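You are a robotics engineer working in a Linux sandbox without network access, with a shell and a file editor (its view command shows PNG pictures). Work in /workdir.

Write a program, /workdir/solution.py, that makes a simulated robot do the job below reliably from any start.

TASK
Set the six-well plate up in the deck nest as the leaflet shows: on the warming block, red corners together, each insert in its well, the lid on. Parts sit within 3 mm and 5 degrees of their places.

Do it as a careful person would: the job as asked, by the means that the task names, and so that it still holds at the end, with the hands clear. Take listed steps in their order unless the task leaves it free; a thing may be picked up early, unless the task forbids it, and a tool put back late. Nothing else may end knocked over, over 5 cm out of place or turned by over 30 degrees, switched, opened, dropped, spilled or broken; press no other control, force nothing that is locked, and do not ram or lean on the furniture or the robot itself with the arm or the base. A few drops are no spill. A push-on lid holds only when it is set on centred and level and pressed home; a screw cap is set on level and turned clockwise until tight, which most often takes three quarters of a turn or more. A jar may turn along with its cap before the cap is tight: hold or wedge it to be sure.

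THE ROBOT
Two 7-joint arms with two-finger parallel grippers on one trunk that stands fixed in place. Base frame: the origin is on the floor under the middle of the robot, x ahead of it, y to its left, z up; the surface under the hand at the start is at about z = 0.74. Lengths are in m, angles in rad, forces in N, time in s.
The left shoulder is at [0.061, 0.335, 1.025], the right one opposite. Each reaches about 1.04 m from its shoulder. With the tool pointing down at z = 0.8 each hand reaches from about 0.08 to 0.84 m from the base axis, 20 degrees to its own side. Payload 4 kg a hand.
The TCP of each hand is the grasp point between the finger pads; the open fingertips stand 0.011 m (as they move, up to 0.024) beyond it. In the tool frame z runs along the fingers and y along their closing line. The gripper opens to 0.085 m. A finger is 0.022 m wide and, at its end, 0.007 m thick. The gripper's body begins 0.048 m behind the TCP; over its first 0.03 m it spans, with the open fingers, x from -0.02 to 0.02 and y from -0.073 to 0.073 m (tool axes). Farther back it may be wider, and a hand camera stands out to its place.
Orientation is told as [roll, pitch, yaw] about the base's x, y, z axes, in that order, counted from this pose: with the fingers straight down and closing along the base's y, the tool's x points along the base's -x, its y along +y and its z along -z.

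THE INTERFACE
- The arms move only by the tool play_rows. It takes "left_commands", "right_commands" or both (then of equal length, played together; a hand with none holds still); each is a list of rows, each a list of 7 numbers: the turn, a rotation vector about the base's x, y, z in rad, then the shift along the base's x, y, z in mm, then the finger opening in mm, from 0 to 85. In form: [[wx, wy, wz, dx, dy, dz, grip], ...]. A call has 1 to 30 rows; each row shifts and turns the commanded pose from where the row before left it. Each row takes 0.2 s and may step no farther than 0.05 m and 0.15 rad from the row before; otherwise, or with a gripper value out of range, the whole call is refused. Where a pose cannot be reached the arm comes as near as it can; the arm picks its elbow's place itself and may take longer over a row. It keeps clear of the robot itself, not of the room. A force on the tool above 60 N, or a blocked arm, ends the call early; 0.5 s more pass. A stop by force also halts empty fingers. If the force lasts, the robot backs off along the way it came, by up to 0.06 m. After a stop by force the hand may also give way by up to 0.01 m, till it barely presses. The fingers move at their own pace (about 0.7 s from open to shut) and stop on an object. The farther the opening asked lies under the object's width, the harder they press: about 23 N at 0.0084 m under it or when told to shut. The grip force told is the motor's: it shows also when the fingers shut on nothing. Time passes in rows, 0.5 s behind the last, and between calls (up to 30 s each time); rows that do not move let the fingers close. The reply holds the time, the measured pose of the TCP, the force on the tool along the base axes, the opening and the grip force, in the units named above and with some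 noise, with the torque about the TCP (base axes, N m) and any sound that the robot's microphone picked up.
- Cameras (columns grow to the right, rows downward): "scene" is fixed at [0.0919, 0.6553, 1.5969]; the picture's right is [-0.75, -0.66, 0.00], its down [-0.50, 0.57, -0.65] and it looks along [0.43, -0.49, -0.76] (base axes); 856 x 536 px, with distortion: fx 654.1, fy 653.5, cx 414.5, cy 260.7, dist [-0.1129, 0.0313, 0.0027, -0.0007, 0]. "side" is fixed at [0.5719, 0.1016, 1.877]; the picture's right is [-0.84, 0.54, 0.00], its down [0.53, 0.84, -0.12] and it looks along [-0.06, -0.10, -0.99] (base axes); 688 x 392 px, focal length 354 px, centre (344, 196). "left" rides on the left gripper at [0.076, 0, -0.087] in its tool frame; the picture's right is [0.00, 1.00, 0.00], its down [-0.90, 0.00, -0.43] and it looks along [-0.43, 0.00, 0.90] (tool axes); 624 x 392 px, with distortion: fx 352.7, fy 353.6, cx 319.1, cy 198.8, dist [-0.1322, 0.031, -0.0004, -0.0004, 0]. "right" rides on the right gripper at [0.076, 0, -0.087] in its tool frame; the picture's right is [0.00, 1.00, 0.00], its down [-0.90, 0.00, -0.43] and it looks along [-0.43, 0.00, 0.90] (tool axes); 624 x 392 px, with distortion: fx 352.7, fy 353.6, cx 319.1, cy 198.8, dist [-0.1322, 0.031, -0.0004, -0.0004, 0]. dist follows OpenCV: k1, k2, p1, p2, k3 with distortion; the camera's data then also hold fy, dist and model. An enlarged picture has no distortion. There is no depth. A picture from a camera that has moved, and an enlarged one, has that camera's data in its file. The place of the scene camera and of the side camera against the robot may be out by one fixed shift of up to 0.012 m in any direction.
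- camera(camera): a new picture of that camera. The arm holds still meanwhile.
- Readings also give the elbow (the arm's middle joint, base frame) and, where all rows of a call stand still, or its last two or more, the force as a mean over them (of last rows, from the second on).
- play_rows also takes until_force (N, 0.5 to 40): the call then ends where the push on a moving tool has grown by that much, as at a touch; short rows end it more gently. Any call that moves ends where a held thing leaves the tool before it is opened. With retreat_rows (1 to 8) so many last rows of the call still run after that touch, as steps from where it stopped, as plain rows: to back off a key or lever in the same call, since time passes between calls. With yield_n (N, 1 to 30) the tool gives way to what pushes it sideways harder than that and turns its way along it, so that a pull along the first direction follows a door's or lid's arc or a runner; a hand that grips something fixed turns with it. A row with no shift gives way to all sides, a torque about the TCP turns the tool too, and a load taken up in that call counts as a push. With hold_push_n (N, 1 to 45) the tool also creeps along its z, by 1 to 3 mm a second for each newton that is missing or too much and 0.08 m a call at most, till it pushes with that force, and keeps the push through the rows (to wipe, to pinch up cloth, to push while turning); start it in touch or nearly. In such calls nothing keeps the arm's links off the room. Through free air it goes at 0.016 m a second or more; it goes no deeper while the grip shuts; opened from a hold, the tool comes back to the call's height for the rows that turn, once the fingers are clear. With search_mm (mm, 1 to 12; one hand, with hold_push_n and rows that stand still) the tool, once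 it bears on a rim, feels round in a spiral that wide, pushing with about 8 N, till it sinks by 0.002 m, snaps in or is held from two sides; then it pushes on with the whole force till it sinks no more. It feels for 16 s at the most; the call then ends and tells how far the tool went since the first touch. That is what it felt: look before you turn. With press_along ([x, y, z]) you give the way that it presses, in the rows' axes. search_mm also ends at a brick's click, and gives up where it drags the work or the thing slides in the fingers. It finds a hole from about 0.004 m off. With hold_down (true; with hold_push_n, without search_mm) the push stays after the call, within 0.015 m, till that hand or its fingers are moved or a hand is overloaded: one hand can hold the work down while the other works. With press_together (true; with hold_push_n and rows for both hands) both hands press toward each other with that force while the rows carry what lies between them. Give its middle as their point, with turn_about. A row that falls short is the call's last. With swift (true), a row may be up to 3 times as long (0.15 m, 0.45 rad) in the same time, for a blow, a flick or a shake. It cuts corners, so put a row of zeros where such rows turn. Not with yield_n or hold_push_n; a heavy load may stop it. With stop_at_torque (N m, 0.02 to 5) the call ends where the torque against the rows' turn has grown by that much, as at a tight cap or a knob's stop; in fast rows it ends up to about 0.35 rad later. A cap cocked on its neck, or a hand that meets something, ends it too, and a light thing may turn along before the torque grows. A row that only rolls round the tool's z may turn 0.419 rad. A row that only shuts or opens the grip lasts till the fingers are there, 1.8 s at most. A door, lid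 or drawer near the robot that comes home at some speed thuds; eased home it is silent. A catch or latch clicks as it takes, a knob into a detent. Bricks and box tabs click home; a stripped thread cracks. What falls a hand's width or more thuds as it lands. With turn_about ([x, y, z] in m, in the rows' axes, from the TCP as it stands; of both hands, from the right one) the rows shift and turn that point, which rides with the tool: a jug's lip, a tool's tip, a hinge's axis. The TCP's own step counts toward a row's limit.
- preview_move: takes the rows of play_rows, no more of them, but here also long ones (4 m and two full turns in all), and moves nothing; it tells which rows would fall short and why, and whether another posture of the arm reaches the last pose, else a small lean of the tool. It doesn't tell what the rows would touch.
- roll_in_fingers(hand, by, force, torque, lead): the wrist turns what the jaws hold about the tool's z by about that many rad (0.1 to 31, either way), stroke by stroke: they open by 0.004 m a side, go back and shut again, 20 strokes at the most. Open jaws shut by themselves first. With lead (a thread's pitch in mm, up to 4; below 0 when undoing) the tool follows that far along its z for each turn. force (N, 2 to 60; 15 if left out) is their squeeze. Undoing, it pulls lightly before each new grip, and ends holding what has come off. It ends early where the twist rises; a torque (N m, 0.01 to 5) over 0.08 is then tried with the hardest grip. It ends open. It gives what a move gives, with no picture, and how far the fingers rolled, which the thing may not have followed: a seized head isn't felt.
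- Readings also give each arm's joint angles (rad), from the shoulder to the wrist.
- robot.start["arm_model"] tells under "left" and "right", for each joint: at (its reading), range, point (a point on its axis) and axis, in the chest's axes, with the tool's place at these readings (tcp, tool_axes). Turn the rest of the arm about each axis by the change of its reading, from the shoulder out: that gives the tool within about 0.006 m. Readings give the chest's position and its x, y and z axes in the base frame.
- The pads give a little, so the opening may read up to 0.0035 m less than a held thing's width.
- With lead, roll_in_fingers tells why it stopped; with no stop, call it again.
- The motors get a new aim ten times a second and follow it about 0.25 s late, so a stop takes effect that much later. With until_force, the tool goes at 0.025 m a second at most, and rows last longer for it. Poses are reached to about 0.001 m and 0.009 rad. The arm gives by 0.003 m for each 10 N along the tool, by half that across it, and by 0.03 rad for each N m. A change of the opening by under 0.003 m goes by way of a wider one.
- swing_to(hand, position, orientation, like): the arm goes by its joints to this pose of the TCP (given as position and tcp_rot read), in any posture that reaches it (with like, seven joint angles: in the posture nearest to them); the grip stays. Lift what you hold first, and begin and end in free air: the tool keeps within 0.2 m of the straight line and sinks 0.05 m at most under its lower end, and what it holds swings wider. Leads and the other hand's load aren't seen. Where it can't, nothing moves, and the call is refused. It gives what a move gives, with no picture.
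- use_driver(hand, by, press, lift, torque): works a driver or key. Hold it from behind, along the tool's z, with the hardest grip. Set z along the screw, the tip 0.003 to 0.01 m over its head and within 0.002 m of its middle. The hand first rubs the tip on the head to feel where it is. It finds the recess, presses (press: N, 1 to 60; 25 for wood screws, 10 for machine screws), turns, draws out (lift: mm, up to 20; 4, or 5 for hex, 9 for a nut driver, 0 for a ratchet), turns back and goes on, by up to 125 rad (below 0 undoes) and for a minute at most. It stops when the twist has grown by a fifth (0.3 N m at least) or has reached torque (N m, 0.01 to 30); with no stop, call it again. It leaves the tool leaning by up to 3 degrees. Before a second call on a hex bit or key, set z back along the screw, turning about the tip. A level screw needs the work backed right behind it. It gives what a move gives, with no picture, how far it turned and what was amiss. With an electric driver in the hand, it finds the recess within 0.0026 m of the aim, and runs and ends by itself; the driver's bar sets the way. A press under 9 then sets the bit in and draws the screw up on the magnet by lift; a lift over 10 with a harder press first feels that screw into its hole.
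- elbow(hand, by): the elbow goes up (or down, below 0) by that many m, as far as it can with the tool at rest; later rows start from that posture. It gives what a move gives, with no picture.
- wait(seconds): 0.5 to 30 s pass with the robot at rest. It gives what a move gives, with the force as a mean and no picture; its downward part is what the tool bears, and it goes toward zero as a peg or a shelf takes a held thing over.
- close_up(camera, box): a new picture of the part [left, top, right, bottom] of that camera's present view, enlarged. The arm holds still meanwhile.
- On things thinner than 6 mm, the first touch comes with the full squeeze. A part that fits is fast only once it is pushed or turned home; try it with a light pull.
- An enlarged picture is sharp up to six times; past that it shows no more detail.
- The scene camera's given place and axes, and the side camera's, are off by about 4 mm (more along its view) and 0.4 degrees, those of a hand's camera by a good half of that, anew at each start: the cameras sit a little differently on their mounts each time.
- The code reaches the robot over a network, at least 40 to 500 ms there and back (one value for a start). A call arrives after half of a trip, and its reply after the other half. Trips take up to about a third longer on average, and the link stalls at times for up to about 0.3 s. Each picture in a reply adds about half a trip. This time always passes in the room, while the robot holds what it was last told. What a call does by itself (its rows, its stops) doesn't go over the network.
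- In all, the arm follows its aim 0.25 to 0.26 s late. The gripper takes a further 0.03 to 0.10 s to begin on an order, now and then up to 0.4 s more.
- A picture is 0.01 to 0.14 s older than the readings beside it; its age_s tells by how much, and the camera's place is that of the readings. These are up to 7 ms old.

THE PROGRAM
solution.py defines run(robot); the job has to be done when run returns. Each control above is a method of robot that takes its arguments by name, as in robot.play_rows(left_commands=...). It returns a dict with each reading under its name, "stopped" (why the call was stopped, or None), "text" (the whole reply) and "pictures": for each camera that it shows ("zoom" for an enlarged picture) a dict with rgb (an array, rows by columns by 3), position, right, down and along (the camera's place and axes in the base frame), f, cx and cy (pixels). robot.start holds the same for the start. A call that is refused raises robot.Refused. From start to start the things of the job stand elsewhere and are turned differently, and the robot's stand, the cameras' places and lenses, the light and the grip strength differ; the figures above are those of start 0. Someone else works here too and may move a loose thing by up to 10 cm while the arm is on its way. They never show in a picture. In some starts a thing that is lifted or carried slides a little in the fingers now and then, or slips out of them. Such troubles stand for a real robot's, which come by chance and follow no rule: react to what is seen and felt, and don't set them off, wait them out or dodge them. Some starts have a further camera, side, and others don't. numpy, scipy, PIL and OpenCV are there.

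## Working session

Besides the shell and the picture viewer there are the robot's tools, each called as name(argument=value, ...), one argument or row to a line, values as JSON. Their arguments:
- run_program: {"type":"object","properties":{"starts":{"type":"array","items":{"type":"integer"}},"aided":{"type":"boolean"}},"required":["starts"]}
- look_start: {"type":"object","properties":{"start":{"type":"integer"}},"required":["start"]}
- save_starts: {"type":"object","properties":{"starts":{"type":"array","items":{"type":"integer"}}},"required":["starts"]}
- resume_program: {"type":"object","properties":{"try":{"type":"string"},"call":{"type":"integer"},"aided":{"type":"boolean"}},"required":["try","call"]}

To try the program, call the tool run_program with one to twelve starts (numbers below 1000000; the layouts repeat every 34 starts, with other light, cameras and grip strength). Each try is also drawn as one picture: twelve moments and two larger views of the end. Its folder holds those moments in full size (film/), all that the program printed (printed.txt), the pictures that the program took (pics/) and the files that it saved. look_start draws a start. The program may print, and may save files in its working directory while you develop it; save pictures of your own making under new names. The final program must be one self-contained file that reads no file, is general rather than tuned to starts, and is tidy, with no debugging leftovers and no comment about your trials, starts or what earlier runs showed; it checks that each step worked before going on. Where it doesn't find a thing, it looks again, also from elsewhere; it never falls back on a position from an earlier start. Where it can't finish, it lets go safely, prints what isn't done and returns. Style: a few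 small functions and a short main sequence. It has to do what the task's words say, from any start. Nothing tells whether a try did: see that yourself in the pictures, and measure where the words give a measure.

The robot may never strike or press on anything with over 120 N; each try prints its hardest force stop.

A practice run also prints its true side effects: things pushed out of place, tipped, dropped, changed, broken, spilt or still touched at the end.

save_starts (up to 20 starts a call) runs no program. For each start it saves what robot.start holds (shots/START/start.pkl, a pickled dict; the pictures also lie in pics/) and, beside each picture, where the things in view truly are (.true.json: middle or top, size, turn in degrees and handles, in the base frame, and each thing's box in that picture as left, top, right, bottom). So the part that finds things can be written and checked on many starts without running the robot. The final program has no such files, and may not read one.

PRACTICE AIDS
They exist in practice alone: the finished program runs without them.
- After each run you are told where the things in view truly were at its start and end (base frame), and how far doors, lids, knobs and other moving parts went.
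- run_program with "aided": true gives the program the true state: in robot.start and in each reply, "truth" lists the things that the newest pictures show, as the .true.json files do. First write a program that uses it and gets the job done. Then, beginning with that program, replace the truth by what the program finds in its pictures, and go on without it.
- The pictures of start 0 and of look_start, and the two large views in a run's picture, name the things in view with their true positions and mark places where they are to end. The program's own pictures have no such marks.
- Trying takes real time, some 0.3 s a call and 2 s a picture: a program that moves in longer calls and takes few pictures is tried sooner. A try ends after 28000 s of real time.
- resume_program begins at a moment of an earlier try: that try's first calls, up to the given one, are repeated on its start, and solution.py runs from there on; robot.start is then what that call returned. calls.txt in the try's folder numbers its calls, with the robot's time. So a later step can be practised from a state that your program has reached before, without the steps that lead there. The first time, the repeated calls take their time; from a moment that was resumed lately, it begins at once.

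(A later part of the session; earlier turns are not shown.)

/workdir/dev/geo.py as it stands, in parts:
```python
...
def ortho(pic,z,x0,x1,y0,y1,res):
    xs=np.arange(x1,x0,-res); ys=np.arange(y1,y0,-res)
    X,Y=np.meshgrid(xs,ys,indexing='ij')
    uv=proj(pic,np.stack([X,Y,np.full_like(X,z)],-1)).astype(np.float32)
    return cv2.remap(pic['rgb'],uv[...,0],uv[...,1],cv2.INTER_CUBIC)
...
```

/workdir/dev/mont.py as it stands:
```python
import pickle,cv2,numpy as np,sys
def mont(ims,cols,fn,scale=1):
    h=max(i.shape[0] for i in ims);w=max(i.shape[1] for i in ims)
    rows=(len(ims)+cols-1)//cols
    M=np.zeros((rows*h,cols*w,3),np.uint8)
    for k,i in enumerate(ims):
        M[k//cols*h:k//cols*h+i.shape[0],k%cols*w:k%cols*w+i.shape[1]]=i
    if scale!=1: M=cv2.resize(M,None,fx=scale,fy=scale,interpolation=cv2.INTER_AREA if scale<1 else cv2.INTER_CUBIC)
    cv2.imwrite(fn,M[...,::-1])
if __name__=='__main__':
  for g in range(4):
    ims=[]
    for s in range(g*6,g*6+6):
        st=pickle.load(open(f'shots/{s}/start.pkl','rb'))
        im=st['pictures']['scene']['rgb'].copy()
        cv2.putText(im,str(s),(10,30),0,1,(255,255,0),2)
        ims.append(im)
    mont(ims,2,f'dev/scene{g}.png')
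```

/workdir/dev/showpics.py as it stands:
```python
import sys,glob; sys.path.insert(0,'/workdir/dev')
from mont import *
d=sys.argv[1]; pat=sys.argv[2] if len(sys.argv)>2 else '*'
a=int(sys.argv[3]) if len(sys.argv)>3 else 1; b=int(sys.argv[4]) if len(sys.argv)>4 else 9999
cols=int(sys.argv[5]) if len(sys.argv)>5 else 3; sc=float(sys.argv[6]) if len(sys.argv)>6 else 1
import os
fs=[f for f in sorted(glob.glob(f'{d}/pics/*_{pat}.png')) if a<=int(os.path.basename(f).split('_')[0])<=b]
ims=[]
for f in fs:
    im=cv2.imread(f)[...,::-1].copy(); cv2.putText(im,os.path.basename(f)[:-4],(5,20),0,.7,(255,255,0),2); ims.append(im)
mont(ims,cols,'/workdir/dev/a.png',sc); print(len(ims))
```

```bash
cd /workdir; cut -c1-150 runs/005_start1/printed.txt | grep -v "^left \[0.42  0.3   0.772" | head -72; python3 dev/showpics.py runs/005_start1 left 10 200 3 1
```

```text
left [0.42 0.3  0.82] [0.  0.  1.2] -> [0.4202, 0.2979, 0.8178] [0.0, 0.004, 1.198] [0.7, 1.1, -0.1] 0.0852 0.0 None
zero [0.4208, 0.2978, 0.8175] [0.0, 0.002, 1.196] [-0.4, 0.1, -0.1] 0.0852 0.0 None 3.6
zero [0.4208, 0.2977, 0.8174] [0.0, 0.002, 1.196] [0.4, -0.9, -0.1] 0.0852 0.1 None 4.3
zero [0.4208, 0.2977, 0.8175] [0.0, 0.002, 1.196] [0.0, 1.2, 0.0] 0.0852 0.1 None 5.1
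[0.3935 0.2284 0.9039] [-9.300e-01  3.675e-01 -2.000e-04] [ 0.1576  0.3981 -0.9037] None None
[0.3935 0.2284 0.9039] [-9.300e-01  3.675e-01 -2.000e-04] [ 0.1576  0.3981 -0.9037] None None
[0.3935 0.2284 0.9039] [-9.300e-01  3.675e-01 -2.000e-04] [ 0.1576  0.3981 -0.9037] None None
dx 0.3 [0.4207, 0.2987, 0.8183] [-0.002, 0.002, 1.196] [-0.3, 0.2, 0.0] 0.0852 0.1 None 6.2
dx 0.3 [0.4206, 0.2986, 0.8182] [0.0, 0.002, 1.196] [0.1, -0.3, -0.4] 0.0852 0.2 None 7.0
dx 0.3 [0.4206, 0.2986, 0.8181] [0.0, 0.002, 1.196] [-0.7, -0.5, 0.1] 0.0852 0.1 None 7.8
dx 0.3 [0.4208, 0.2999, 0.8182] [0.0, 0.002, 1.196] [0.1, 0.4, -0.1] 0.0852 0.1 None 8.6
dx 0.3 [0.4208, 0.2998, 0.8182] [0.0, 0.002, 1.196] [0.2, -0.3, 0.8] 0.0852 0.0 None 9.4
dx -0.3 [0.4208, 0.2998, 0.8182] [0.0, 0.002, 1.196] [-1.0, -0.6, -0.5] 0.0852 0.0 None 10.2
dx -0.3 [0.4207, 0.2997, 0.8192] [-0.002, 0.002, 1.196] [1.1, 0.0, 0.0] 0.0852 0.1 None 10.9
dx -0.3 [0.4206, 0.2997, 0.819] [0.0, 0.002, 1.196] [-0.3, 0.3, -0.8] 0.0852 0.1 None 11.7
dx -0.3 [0.4206, 0.2998, 0.819] [0.0, 0.002, 1.196] [-0.5, 0.1, -0.3] 0.0852 0.1 None 12.5
dx -0.3 [0.4206, 0.2997, 0.8191] [0.0, 0.002, 1.196] [-0.7, -0.9, 0.9] 0.0852 0.0 None 13.3
dx 1 [0.4218, 0.2997, 0.8192] [0.0, 0.002, 1.196] [-0.6, -0.3, -0.1] 0.0852 0.0 None 14.1
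dx 1 [0.4217, 0.2997, 0.8191] [0.0, 0.002, 1.196] [-0.4, -0.5, 0.1] 0.0852 0.0 None 14.8
dx -1 [0.4204, 0.2998, 0.8192] [0.0, 0.002, 1.196] [-0.4, 0.0, 0.1] 0.0852 0.1 None 15.6
dx -1 [0.4197, 0.3, 0.8204] [-0.002, 0.002, 1.196] [-0.3, 0.9, 0.2] 0.0852 0.2 None 16.4
dy 0.3 [0.4197, 0.2999, 0.8202] [0.0, 0.002, 1.196] [0.4, 0.2, -0.3] 0.0852 0.1 None 17.2
dy 0.3 [0.4197, 0.3, 0.8202] [0.0, 0.002, 1.196] [0.7, -1.0, 0.2] 0.0852 0.1 None 18.0
dy 0.3 [0.4187, 0.3012, 0.8202] [0.0, 0.002, 1.196] [0.4, 0.3, -0.2] 0.0852 0.1 None 18.8
dy -0.3 [0.4186, 0.3001, 0.8203] [0.0, 0.002, 1.196] [0.0, 0.5, -0.3] 0.0852 0.1 None 19.5
dy -0.3 [0.4186, 0.3001, 0.8203] [0.0, 0.002, 1.196] [-0.2, 0.2, -0.4] 0.0852 0.0 None 20.3
dy -0.3 [0.4186, 0.3001, 0.8203] [0.0, 0.002, 1.196] [0.7, -0.1, -0.2] 0.0852 0.0 None 21.1
dy 1 [0.4189, 0.301, 0.8203] [0.0, 0.002, 1.196] [-0.7, 0.7, 0.2] 0.0852 0.0 None 21.9
dy -1 [0.4187, 0.2999, 0.8203] [0.0, 0.002, 1.196] [-0.3, -0.3, 1.0] 0.0852 0.1 None 22.7
wz 0.004 [0.4195, 0.2999, 0.8203] [0.0, 0.002, 1.204] [0.3, 0.5, 0.2] 0.0852 0.0 None 23.4
wz 0.004 [0.4196, 0.2987, 0.8203] [0.0, 0.002, 1.204] [-0.3, 0.2, 0.1] 0.0852 0.2 None 24.2
wz 0.004 [0.4196, 0.2987, 0.8203] [0.0, 0.002, 1.213] [0.3, 0.2, 1.0] 0.0852 0.0 None 25.0
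wz -0.004 [0.4198, 0.2999, 0.8203] [0.0, 0.002, 1.204] [0.1, -0.6, 0.6] 0.0852 0.0 None 25.8
wz -0.004 [0.4197, 0.301, 0.8203] [0.0, 0.002, 1.204] [0.2, -0.4, -0.4] 0.0852 0.0 None 26.6
wz -0.004 [0.4197, 0.3009, 0.8204] [0.0, 0.002, 1.196] [0.4, -0.6, 0.8] 0.0852 0.1 None 27.4
left [0.47 0.25 0.82] [0.  0.  1.2] -> [0.4711, 0.2475, 0.8215] [0.003, 0.0, 1.204] [0.0, -0.1, -0.8] 0.0852 0.1 None
left [0.42 0.3  0.8 ] [0.  0.  1.5] -> [0.4185, 0.3014, 0.7989] [-0.002, 0.001, 1.494] [0.2, -0.3, -0.7] 0.0852 0.1 None
left [0.42 0.3  0.8 ] [0.  0.  1.5] -> [0.4191, 0.3001, 0.7993] [0.0, 0.0, 1.503] [0.0, -0.4, 0.7] 0.0852 0.1 None
left [0.42 0.3  0.8 ] [0.  0.  1.5] -> [0.4214, 0.3001, 0.7989] [0.0, 0.0, 1.501] [0.0, 0.1, -0.6] 0.0852 0.1 None
left [0.47 0.25 0.82] [0.  0.  1.2] -> [0.47, 0.2523, 0.8216] [-0.004, -0.007, 1.198] [-0.7, 0.1, -0.5] 0.0852 0.0 None
left [0.42 0.3  0.8 ] [0.  0.  1.5] -> [0.4202, 0.2994, 0.7987] [0.004, 0.002, 1.504] [-0.3, 0.6, -0.2] 0.0852 0.0 None
left [0.42 0.3  0.8 ] [0.  0.  1.5] -> [0.4203, 0.2996, 0.7996] [0.002, 0.002, 1.496] [0.9, -0.3, -0.1] 0.0852 0.0 None
left [0.42 0.3  0.8 ] [0.  0.  1.5] -> [0.4194, 0.2998, 0.801] [-0.007, 0.002, 1.503] [0.4, -0.7, -0.3] 0.0852 0.0 None
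touch 85 [0.4187, 0.2998, 0.7509] [0.002, 0.002, 1.504] [0.5, -0.2, 0.1] 0.0852 0.1 stopped in row 12 (left hand): the force on the tool changed by as
   then [0.4179, 0.2998, 0.7509] [0.002, 0.002, 1.504] [0.0, -0.5, -0.8] 0.0852 0.0 None 41.2
touch 80 [0.4215, 0.2993, 0.7527] [0.0, 0.002, 1.494] [0.4, -0.1, 0.3] 0.0809 0.0 stopped in row 12 (left hand): the force on the tool changed by as m
   then [0.4204, 0.2983, 0.7527] [0.0, 0.002, 1.496] [0.6, 0.3, 0.7] 0.0809 0.0 None 48.4
touch 70 [0.4215, 0.2997, 0.756] [0.0, 0.002, 1.495] [0.3, 0.4, 0.1] 0.0703 0.0 stopped in row 10 (left hand): the force on the tool changed by as muc
   then [0.4215, 0.2997, 0.756] [0.0, 0.002, 1.495] [0.4, -0.7, 0.0] 0.0703 0.1 None 55.4
touch 60 [0.421, 0.2987, 0.7588] [0.0, 0.002, 1.495] [-0.3, -1.2, 1.2] 0.0603 0.7 stopped in row 8 (left hand): the force on the tool changed by as mu
   then [0.422, 0.2988, 0.7588] [0.0, 0.002, 1.495] [-0.7, -0.4, 0.7] 0.0603 0.1 None 61.8
touch 50 [0.4194, 0.3001, 0.7608] [0.0, 0.002, 1.496] [0.1, -0.1, 0.9] 0.0505 0.1 stopped in row 7 (left hand): the force on the tool changed by as mu
   then [0.4195, 0.3001, 0.7608] [0.0, 0.002, 1.496] [0.4, -0.2, 0.9] 0.0505 0.1 None 68.1
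touch 40 [0.4203, 0.2999, 0.7625] [0.002, -0.007, 1.495] [-0.3, 0.4, 0.1] 0.0407 0.1 stopped in row 7 (left hand): the force on the tool changed by as
   then [0.4203, 0.2999, 0.7625] [0.002, -0.007, 1.495] [0.5, -0.4, 0.2] 0.0407 0.1 None 73.9
touch 34 [0.4203, 0.299, 0.7632] [0.002, 0.002, 1.496] [0.7, 0.5, 1.1] 0.0343 0.0 stopped in row 6 (left hand): the force on the tool changed by as mu
   then [0.4203, 0.299, 0.7632] [0.002, 0.002, 1.496] [-0.1, 0.9, 0.3] 0.0343 0.0 None 79.6
touch 29 [0.4194, 0.3013, 0.7634] [0.0, 0.002, 1.496] [0.5, -0.2, -0.3] 0.0289 0.1 stopped in row 6 (left hand): the force on the tool changed by as m
   then [0.4195, 0.3013, 0.7634] [0.0, 0.002, 1.496] [-0.8, -0.7, -0.1] 0.0289 0.0 None 85.3
touch 20 [0.421, 0.2999, 0.7639] [0.0, 0.002, 1.496] [0.3, -0.2, -0.1] 0.0207 0.1 stopped in row 6 (left hand): the force on the tool changed by as mu
   then [0.4209, 0.2999, 0.7639] [0.0, 0.002, 1.496] [-0.1, 0.1, 0.0] 0.0207 0.1 None 91.4
touch 14 [0.4197, 0.2986, 0.7641] [0.0, 0.0, 1.496] [0.7, -0.4, 0.8] 0.0145 0.2 stopped in row 5 (left hand): the force on the tool changed by as much
   then [0.4197, 0.2987, 0.7641] [0.0, 0.0, 1.496] [0.2, 0.0, 0.1] 0.0145 0.0 None 97.3
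touch 0 [0.422, 0.2988, 0.7639] [0.0, 0.0, 1.496] [0.8, -0.3, 0.6] 0.0 18.8 stopped in row 6 (left hand): the force on the tool changed by as much as 
   then [0.4219, 0.2997, 0.7638] [0.0, 0.0, 1.496] [-0.4, 0.2, 0.6] 0.0 18.6 None 103.5
clock: 102.5
left_position: [0.422, 0.2988, 0.7639]
left_tcp_rot: [0.0, 0.0, 1.496]
left_wrist_force: [0.8, -0.3, 0.6]
left_wrist_torque: [0.04, 0.02, 0.01]
left_finger_gap: 0.0
left_grasp_force: 18.8
11
```

View /workdir/dev/a.png

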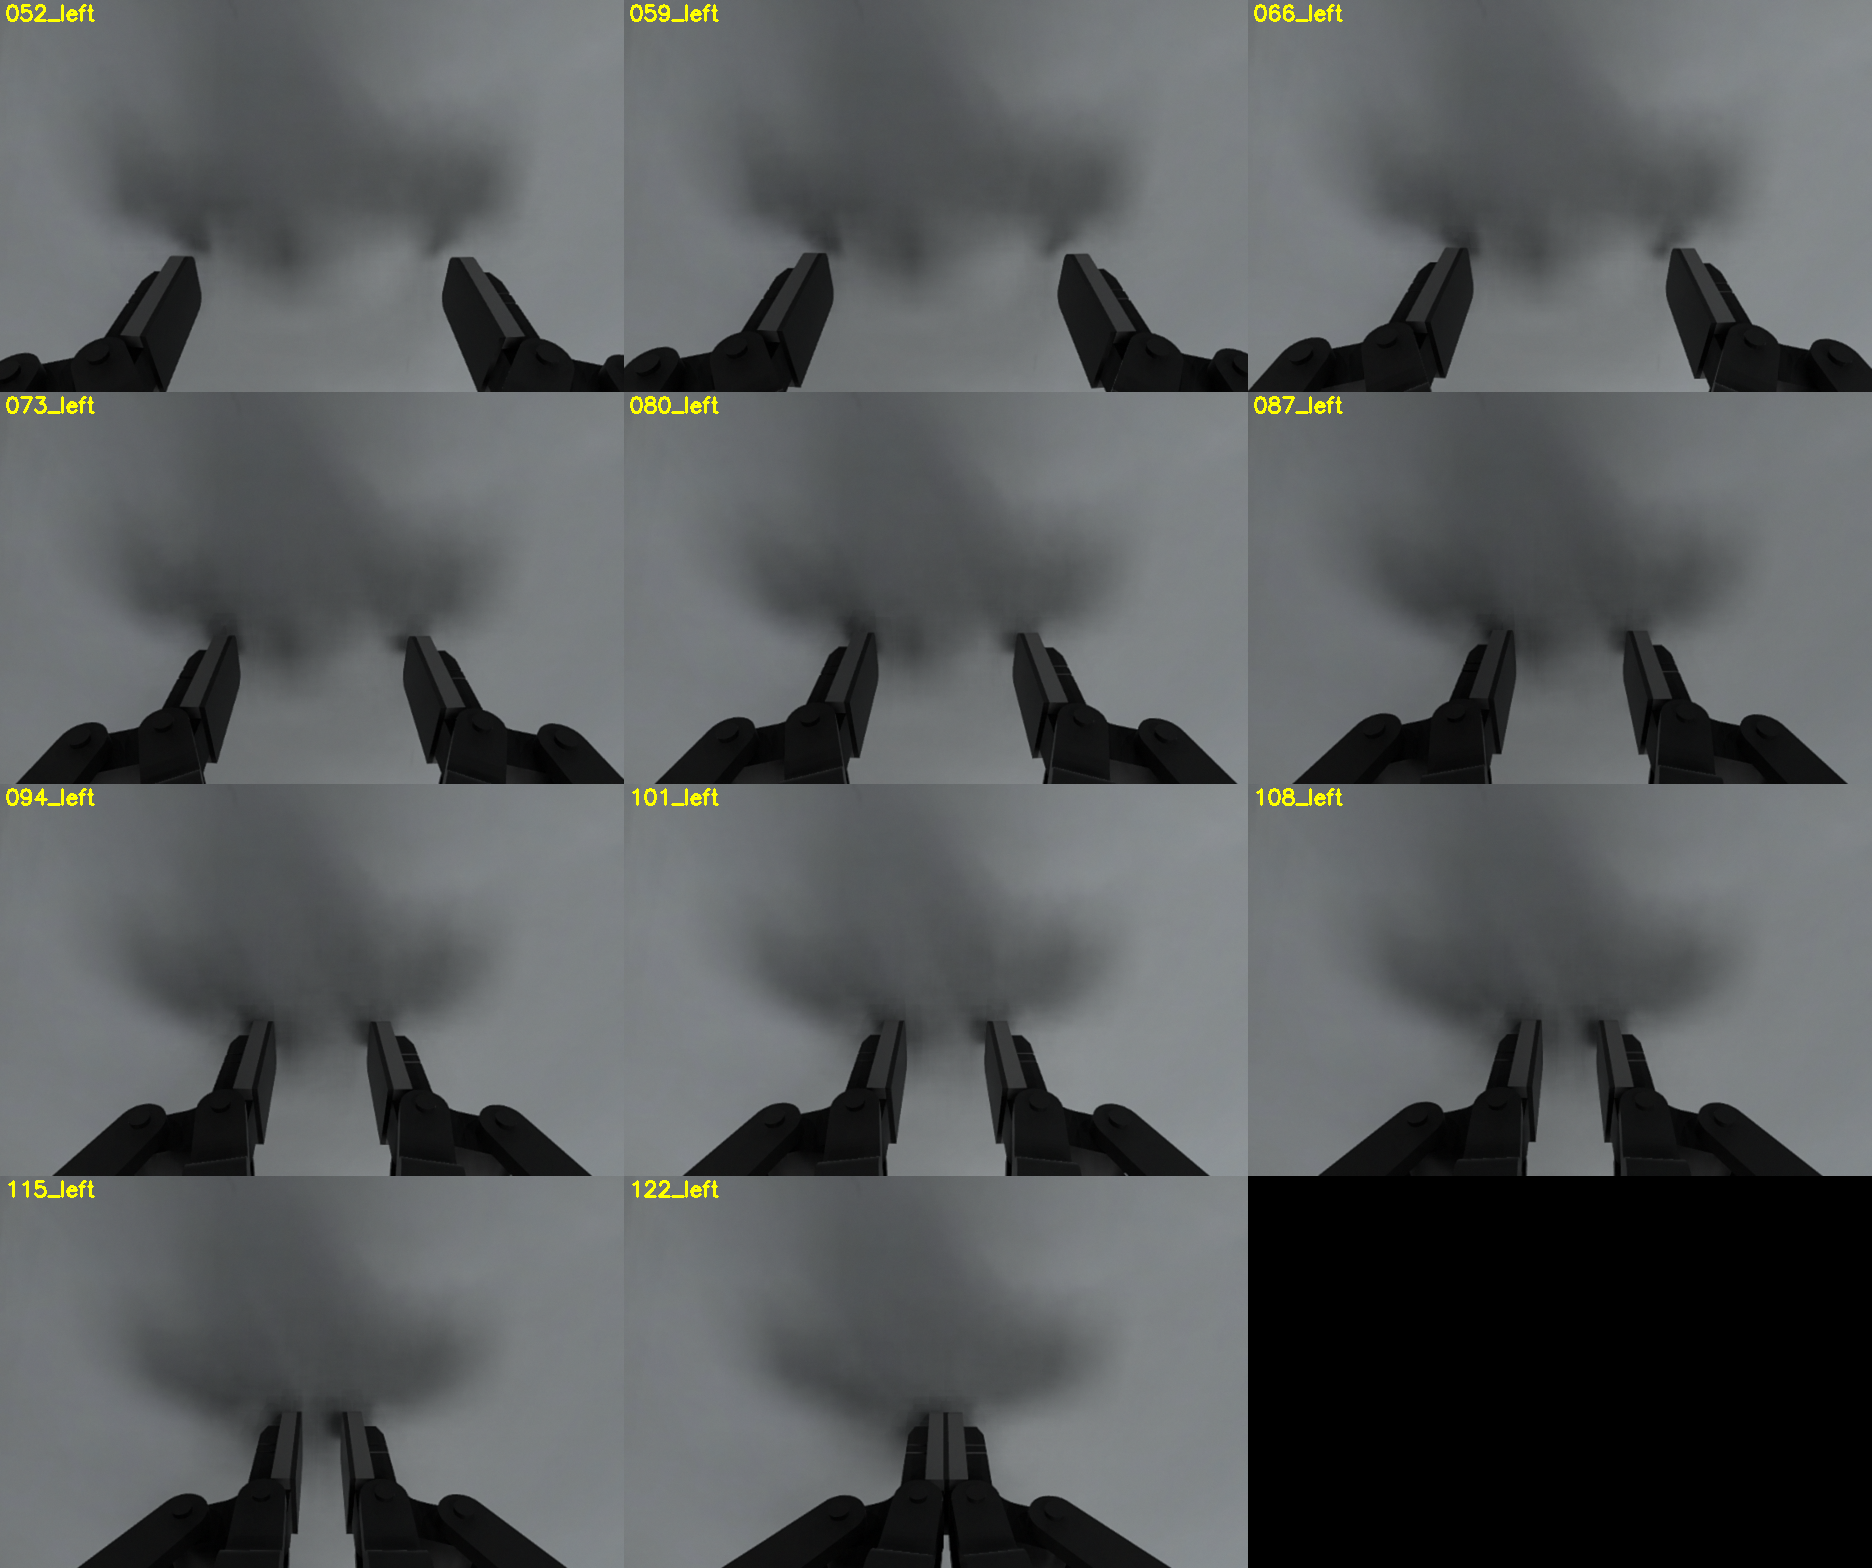

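```bash
cd /workdir; cat dev/lib0.py > solution.py; cat >> solution.py <<'E'
def run(robot):
    h='left'
    np.set_printoptions(precision=1,suppress=True,floatmode='fixed',sign=' ')
    C={'p':np.array(robot.start[h+'_position']),'R':Rot.from_euler('xyz',robot.start[h+'_tcp_rot'])}
    def rows(t,rs,**kw):
        for q in rs:
            C['p']=C['p']+np.array(q[3:6])/1000; C['R']=Rot.from_rotvec(q[:3])*C['R']
        r=robot.play_rows(left_commands=[list(q)+[40] for q in rs],**kw)
        print(t.ljust(14),(np.array(r[h+'_position'])-C['p'])*1000,(Rot.from_euler('xyz',r[h+'_tcp_rot'])*C['R'].inv()).as_rotvec()*1000,np.array(r[h+'_position'])*1000,r['clock'])
    Z=[0]*6
    rows('big',[[0,0,.13,0,0,-20]]*9)
    rows('zeros',[Z]*10)
    for i in range(4):
        rows('x+5',[[0,0,0,5,0,0]]); rows('x-5',[[0,0,0,-5,0,0]])
    for i in range(3):
        rows('xyz+-',[[0,0,0,3,3,3],[0,0,0,-3,-3,-3]])
    rows('big',[[0,0,-.05,-20,20,0]]*5)
    for i in range(4): rows('tiny',[[0,0,0,0,0,.05]]*5)
    rows('big',[[0,0,.05,20,-20,0]]*5)
    for i in range(6): rows('down 1',[[0,0,0,0,0,-1]]*5)
    rows('up',[[0,0,0,0,0,30]])
    for i in range(5): rows('down f',[[0,0,0,0,0,-2]]*3,until_force=5)
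    rows('up',[[0,0,0,0,0,30]])
    for i in range(6): rows('jig',[[.02,.02,.02,3,3,3],Z,[-.02,-.02,-.02,-3+.3,-3,-3]])
    for i in range(6): rows('jig',[[.02,.02,.02,3,3,3],Z,[-.02,-.02,-.02+.003,-3,-3,-3]])
    for i in range(4):
        rows('big',[[0,0,-.05,-20,20,0]]*5); rows('big',[[0,0,.05,20,-20,0]]*5)
    for i in range(3):
        rows('slow',[[0,0,-.01,-4,4,0]]*25); rows('slow',[[0,0,.01,4,-4,0]]*25)
E
```

```text
(no output)
```

run_program(
  starts=[1],
  aided=true,
)

```text
start 1: the program ran to its end; ended at 102 s after 58 calls; force stops 0; side effects: none; picture: runs/006_start1/film.png
truly, at the start (base frame, m): warming block middle [0.422, 0.089, 0.745], turned -73.0 degrees; six-well plate middle [0.587, 0.204, 0.75], turned 56.0 degrees; blue well insert middle [0.669, -0.004, 0.753], turned 17.0 degrees; yellow well insert middle [0.378, -0.249, 0.753], turned 53.0 degrees; green well insert middle [0.421, -0.047, 0.753], turned 169.0 degrees; green well insert middle [0.441, -0.112, 0.753], turned -123.0 degrees; blue well insert middle [0.553, -0.187, 0.753], turned 42.0 degrees; yellow well insert middle [0.338, -0.341, 0.753], turned -63.0 degrees; deep lid middle [0.772, -0.299, 0.764], turned -162.0 degrees; leaflet middle [0.846, 0.01, 0.873], turned -82.0 degrees; cracked shelf middle [0.574, -0.567, 0.757], turned -178.0 degrees
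truly, at the end (base frame, m): warming block middle [0.422, 0.089, 0.745], turned -73.0 degrees; six-well plate middle [0.587, 0.204, 0.75], turned 56.0 degrees; blue well insert middle [0.669, -0.004, 0.753], turned 17.0 degrees; yellow well insert middle [0.378, -0.249, 0.753], turned 53.0 degrees; green well insert middle [0.421, -0.047, 0.753], turned 169.0 degrees; green well insert middle [0.441, -0.112, 0.753], turned -123.0 degrees; blue well insert middle [0.553, -0.187, 0.753], turned 42.0 degrees; yellow well insert middle [0.338, -0.341, 0.753], turned -63.0 degrees; deep lid middle [0.772, -0.299, 0.764], turned -162.0 degrees; leaflet middle [0.846, 0.01, 0.873], turned -82.0 degrees; cracked shelf middle [0.574, -0.567, 0.757], turned -178.0 degrees
  1.0] [ 528.1  125.2  824.0] 34.0
down f         [ 0.1 -0.5  0.6] [-1.8  0.8  1.0] [ 528.7  125.7  818.2] 35.2
down f         [-0.4 -1.1  0.2] [-1.8  0.8  1.0] [ 528.2  125.1  811.8] 36.4
down f         [ 0.9 -0.2  1.3] [-1.8  0.8  1.0] [ 529.5  126.0  806.9] 37.6
down f         [ 0.8 -0.3 -0.3] [-1.1  2.6  1.0] [ 529.4  125.9  799.3] 38.8
down f         [ 0.0  0.8  1.1] [-1.8  0.8  1.0] [ 528.6  127.0  794.7] 40.0
up             [ 1.0  0.4  0.9] [-3.7  1.6  1.0] [ 529.6  126.6  824.5] 40.8
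jig            [ 0.0 -0.8  2.0] [-1.8  0.8  1.0] [ 528.9  125.4  825.6] 42.0
jig            [-0.5 -1.3  2.0] [ 1.8 -0.8  1.0] [ 528.7  124.9  825.6] 43.2
jig            [-1.0 -0.8  0.8] [ 1.8 -0.8 -5.0] [ 528.5  125.4  824.4] 44.4
jig            [-0.4 -1.0  1.5] [ 2.6  1.1 -1.0] [ 529.4  125.2  825.1] 45.6
jig            [-0.2  0.4  1.4] [ 2.6  1.1  1.0] [ 529.9  126.6  825.0] 46.8
jig            [ 0.2  0.3  1.9] [ 1.2  2.8  1.0] [ 530.6  126.5  825.5] 48.0
jig            [ 0.2  0.2  2.0] [ 0.8  1.8 -2.0] [ 530.6  126.4  825.6] 49.1
jig            [-0.1 -0.6  2.7] [-1.0  2.6  4.0] [ 530.3  125.6  826.3] 50.3
jig            [ 0.3  0.4  1.1] [-1.6 -1.6  2.0] [ 530.7  126.6  824.7] 51.5
jig            [-0.9 -0.8  1.8] [ 2.7  1.0  1.0] [ 529.5  125.4  825.4] 52.7
jig            [ 0.3 -0.9  0.7] [-3.6 -4.0  0.0] [ 530.7  125.3  824.3] 53.9
jig            [-1.2 -0.9  1.8] [ 1.7  3.5  2.0] [ 529.2  125.3  825.4] 55.1
big            [-3.3 -0.4  2.7] [ 0.1 -0.2  1.0] [ 427.1  225.8  826.3] 56.8
big            [ 1.2 -1.8  1.9] [ 0.2 -0.2  2.0] [ 531.6  124.4  825.5] 58.3
big            [ 4.0  1.1 -2.1] [-1.2 -5.4 -1.0] [ 434.4  227.3  821.5] 59.9
big            [ 1.3  0.7  2.1] [ 0.2  5.2 -0.0] [ 531.7  126.9  825.7] 61.5
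big            [-2.4 -0.5  3.1] [-1.6 -2.6  2.0] [ 428.0  225.7  826.7] 63.1
big            [-0.2  0.5  1.4] [ 1.3  2.6  2.0] [ 530.2  126.7  825.0] 64.8
big            [-0.9 -1.0  2.0] [ 0.1 -0.2 -1.0] [ 429.5  225.2  825.6] 66.3
big            [-0.7 -0.2  3.5] [-1.3 -3.9  1.0] [ 529.7  126.0  827.1] 68.1
slow           [ 0.0 -0.7  1.6] [-4.4 -3.1  2.0] [ 430.4  225.5  825.2] 73.7
slow           [-0.1 -0.8  0.8] [-2.8  3.2 -1.0] [ 530.3  125.4  824.4] 79.2
slow           [ 1.2  0.1  2.3] [-3.9  2.7  4.0] [ 431.6  226.3  825.9] 84.8
slow           [-0.6  0.0  0.3] [ 2.8  0.9  2.0] [ 529.8  126.2  823.9] 90.4
slow           [ 0.9  0.2  1.4] [ 0.6 -3.0  4.0] [ 431.3  226.4  825.0] 96.0
slow           [ 0.6 -0.6  2.2] [ 2.0  4.5 -3.0] [ 531.0  125.6  825.8] 101.6
```

```bash
cd /workdir; cat $(ls -d runs/* | tail -1)/printed.txt
```

```text
big            [-0.2 -2.4 -2.9] [ 2.5  3.3 -2.0] [ 528.4  123.8  819.7] 2.4
zeros          [ 0.2 -1.5 -2.3] [ 2.6  1.1 -6.0] [ 528.8  124.7  820.3] 5.0
x+5            [-0.9 -0.9 -1.0] [ 2.6  1.1 -6.0] [ 532.7  125.3  821.6] 5.8
x-5            [ 0.3 -1.0 -1.3] [ 2.6  1.1 -6.0] [ 528.9  125.2  821.3] 6.6
x+5            [-0.4 -0.2 -0.6] [ 2.6  1.1 -6.0] [ 533.2  126.0  822.0] 7.3
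x-5            [ 0.0  0.1 -1.3] [ 2.6  1.1 -6.0] [ 528.6  126.3  821.3] 8.1
x+5            [ 0.0  0.0 -0.9] [ 2.6  1.1 -6.0] [ 533.6  126.2  821.7] 8.9
x-5            [ 0.3 -0.9 -0.9] [ 1.8 -0.8 -6.0] [ 528.9  125.3  821.7] 9.7
x+5            [ 0.2  0.3 -1.1] [ 2.6  1.1 -6.0] [ 533.8  126.5  821.5] 10.5
x-5            [ 0.6  0.2 -0.4] [ 2.6  1.1 -6.0] [ 529.2  126.4  822.2] 11.3
xyz+-          [ 0.1 -0.8 -0.7] [ 2.6  1.1 -6.0] [ 528.7  125.4  821.9] 12.2
xyz+-          [ 0.2  0.6 -0.7] [ 2.6  1.1 -6.0] [ 528.8  126.8  821.9] 13.2
xyz+-          [ 1.5 -0.2 -0.6] [ 2.6  1.1 -6.0] [ 530.1  126.0  822.0] 14.2
big            [ 0.6  2.1 -0.5] [-2.8 -0.4 -2.0] [ 429.2  228.3  822.1] 15.8
tiny           [ 0.1  1.1  0.1] [-1.0  2.0 -0.0] [ 428.7  227.3  822.9] 17.4
tiny           [ 0.3 -0.3  1.0] [-1.0  2.0 -0.0] [ 428.9  225.9  824.1] 19.0
tiny           [ 0.2 -0.2  0.7] [-1.0  2.0 -0.0] [ 428.8  226.0  824.0] 20.5
tiny           [ 0.2 -1.2  1.5] [-1.0  2.0 -0.0] [ 428.8  225.0  825.1] 22.1
big            [ 1.4 -2.1  3.2] [-0.7  3.5 -6.0] [ 530.0  124.1  826.8] 23.7
down 1         [ 0.7 -0.6  1.9] [-1.8  0.8  1.0] [ 529.3  125.6  820.5] 25.3
down 1         [ 0.9 -0.4  0.9] [-1.8  0.8  1.0] [ 529.5  125.8  814.5] 26.9
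down 1         [ 0.0 -0.7  0.0] [-1.8  0.8  1.0] [ 528.6  125.5  808.6] 28.5
down 1         [-0.2 -0.6 -0.1] [-1.8  0.8  1.0] [ 528.4  125.6  803.5] 30.1
down 1         [ 0.0 -0.5  1.5] [-1.8  0.8  1.0] [ 528.6  125.7  800.1] 31.6
down 1         [ 0.1 -0.6  0.9] [-1.8  0.8  1.0] [ 528.7  125.6  794.5] 33.2
up             [-0.5 -1.0  0.4] [-1.8  0.8  1.0] [ 528.1  125.2  824.0] 34.0
down f         [ 0.1 -0.5  0.6] [-1.8  0.8  1.0] [ 528.7  125.7  818.2] 35.2
down f         [-0.4 -1.1  0.2] [-1.8  0.8  1.0] [ 528.2  125.1  811.8] 36.4
down f         [ 0.9 -0.2  1.3] [-1.8  0.8  1.0] [ 529.5  126.0  806.9] 37.6
down f         [ 0.8 -0.3 -0.3] [-1.1  2.6  1.0] [ 529.4  125.9  799.3] 38.8
down f         [ 0.0  0.8  1.1] [-1.8  0.8  1.0] [ 528.6  127.0  794.7] 40.0
up             [ 1.0  0.4  0.9] [-3.7  1.6  1.0] [ 529.6  126.6  824.5] 40.8
jig            [ 0.0 -0.8  2.0] [-1.8  0.8  1.0] [ 528.9  125.4  825.6] 42.0
jig            [-0.5 -1.3  2.0] [ 1.8 -0.8  1.0] [ 528.7  124.9  825.6] 43.2
jig            [-1.0 -0.8  0.8] [ 1.8 -0.8 -5.0] [ 528.5  125.4  824.4] 44.4
jig            [-0.4 -1.0  1.5] [ 2.6  1.1 -1.0] [ 529.4  125.2  825.1] 45.6
jig            [-0.2  0.4  1.4] [ 2.6  1.1  1.0] [ 529.9  126.6  825.0] 46.8
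jig            [ 0.2  0.3  1.9] [ 1.2  2.8  1.0] [ 530.6  126.5  825.5] 48.0
jig            [ 0.2  0.2  2.0] [ 0.8  1.8 -2.0] [ 530.6  126.4  825.6] 49.1
jig            [-0.1 -0.6  2.7] [-1.0  2.6  4.0] [ 530.3  125.6  826.3] 50.3
jig            [ 0.3  0.4  1.1] [-1.6 -1.6  2.0] [ 530.7  126.6  824.7] 51.5
jig            [-0.9 -0.8  1.8] [ 2.7  1.0  1.0] [ 529.5  125.4  825.4] 52.7
jig            [ 0.3 -0.9  0.7] [-3.6 -4.0  0.0] [ 530.7  125.3  824.3] 53.9
jig            [-1.2 -0.9  1.8] [ 1.7  3.5  2.0] [ 529.2  125.3  825.4] 55.1
big            [-3.3 -0.4  2.7] [ 0.1 -0.2  1.0] [ 427.1  225.8  826.3] 56.8
big            [ 1.2 -1.8  1.9] [ 0.2 -0.2  2.0] [ 531.6  124.4  825.5] 58.3
big            [ 4.0  1.1 -2.1] [-1.2 -5.4 -1.0] [ 434.4  227.3  821.5] 59.9
big            [ 1.3  0.7  2.1] [ 0.2  5.2 -0.0] [ 531.7  126.9  825.7] 61.5
big            [-2.4 -0.5  3.1] [-1.6 -2.6  2.0] [ 428.0  225.7  826.7] 63.1
big            [-0.2  0.5  1.4] [ 1.3  2.6  2.0] [ 530.2  126.7  825.0] 64.8
big            [-0.9 -1.0  2.0] [ 0.1 -0.2 -1.0] [ 429.5  225.2  825.6] 66.3
big            [-0.7 -0.2  3.5] [-1.3 -3.9  1.0] [ 529.7  126.0  827.1] 68.1
slow           [ 0.0 -0.7  1.6] [-4.4 -3.1  2.0] [ 430.4  225.5  825.2] 73.7
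slow           [-0.1 -0.8  0.8] [-2.8  3.2 -1.0] [ 530.3  125.4  824.4] 79.2
slow           [ 1.2  0.1  2.3] [-3.9  2.7  4.0] [ 431.6  226.3  825.9] 84.8
slow           [-0.6  0.0  0.3] [ 2.8  0.9  2.0] [ 529.8  126.2  823.9] 90.4
slow           [ 0.9  0.2  1.4] [ 0.6 -3.0  4.0] [ 431.3  226.4  825.0] 96.0
slow           [ 0.6 -0.6  2.2] [ 2.0  4.5 -3.0] [ 531.0  125.6  825.8] 101.6
```

```bash
cd /workdir; cat > dev/collect.py <<'E'
import sys; sys.path.insert(0,'/workdir/dev')
import numpy as np, pickle, cv2
from scipy.spatial.transform import Rotation as Rot
from geo import *
R0=np.diag([-1.,1,-1]); SH={'left':np.array([.061,.335,1.025]),'right':np.array([.061,-.335,1.025])}
class X:
    def __init__(s,robot): s.robot=robot; s.r=robot.start; s.yaw={'left':0,'right':0}; s.log=[]
    def cur(s,h):
        q=np.r_[s.r[h+'_position'],s.r[h+'_tcp_rot']]; q[5]+=2*np.pi*round((s.yaw[h]-q[5])/2/np.pi); return q
    def move(s,h,q,grip=85):
        q0=s.cur(h); q=np.array(q,float); d=q-q0
        k=int(max(np.linalg.norm(d[:3])/.04,np.abs(d[3:]).sum()/.14))+1
        Q=np.linspace(q0,q,k+1); R=Rot.from_euler('xyz',Q[:,3:])
        rows=np.c_[(R[1:]*R[:-1].inv()).as_rotvec(),np.diff(Q[:,:3],axis=0)*1000,np.full(k,grip)].tolist()
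        for i in range(0,k,30): s.r=s.robot.play_rows(**{h+'_commands':rows[i:i+30]})
        s.yaw[h]=q[5]
        print(h,q.round(3),(s.cur(h)-q).round(3),s.r[h+'_joint angles'],s.r['stopped'])
    def pic(s,h,tag):
        p=s.robot.camera(camera=h)['pictures'][h]; s.log.append((tag,h,p,{k:v for k,v in s.r.items() if k.startswith(h)})); return p
    def view(s,h,T,yaw,dist,lean0=0):
        u=(T-SH[h])[:2]; u/=np.linalg.norm(u)
        for lean in np.arange(lean0,.9,.05):
            R=Rot.from_rotvec([u[1]*lean,-u[0]*lean,0])*Rot.from_euler('z',yaw); M=R.as_matrix()@R0
            p=T-M@(np.array([-.25,0,.968])*dist+[.076,0,-.087])
            if np.linalg.norm(p-M[:,2]*.3095-SH[h])<.715: break
        e=R.as_euler('xyz'); e[2]+=2*np.pi*round((yaw-e[2])/2/np.pi)
        s.move(h,np.r_[p,e])
def run(robot):
    x=X(robot)
    x.move('right',[.38,-.25,1.1,0,.2,-.0]); x.move('left',[.38,.25,1.1,0,.2,0.0])
    P=[x.pic('left','survey'),x.pic('right','survey')]
    x.move('right',[.6,-.25,1.06,0,.1,-.0]); x.pic('right','survey')
    x.move('right',[.38,-.4,1.1,0,0,-.3])
    x.move('left',[.6,.25,1.06,0,.1,0.0]); x.pic('left','survey')
    x.move('left',[.5,.05,1.06,0,.1,0.0]); p=x.pic('left','survey')
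    o=ortho(p,.785,.45,.74,-.2,.3,.002).mean(2)
    d=cv2.blur((o<0.5*np.median(o)).astype(np.float32)*(o>0),(75,54),borderType=cv2.BORDER_CONSTANT); i,j=np.unravel_index(d.argmax(),d.shape)
    N=np.array([.74-i*.002,.3-j*.002,.785]); print(N,d.max())
    x.view('left',N+[.24,0,.02],0.3,.3,.4); x.pic('left','leaf')
    for h,sg in (('left',1),('right',-1)):
        x.move(h,[.5,sg*.12,1.02,0,0,sg*.2])
        for yaw,dist,lean in [(.1,.3,.3),(.1,.26,0),(1.57,.26,0),(1.57,.32,.45),(3.14,.27,0),(4.4,.27,0.1)]:
            x.view(h,N,sg*yaw,dist,lean); x.pic(h,'cal')
        if h=='left': x.move(h,[.35,.45,1.05,0,0,3.5])
    pickle.dump((N,x.log),open('log.pkl','wb'))
E
cat > solution.py <<'E'
import sys; sys.path.insert(0,'/workdir/dev')
from collect import run
E
```

```text
(no output)
```

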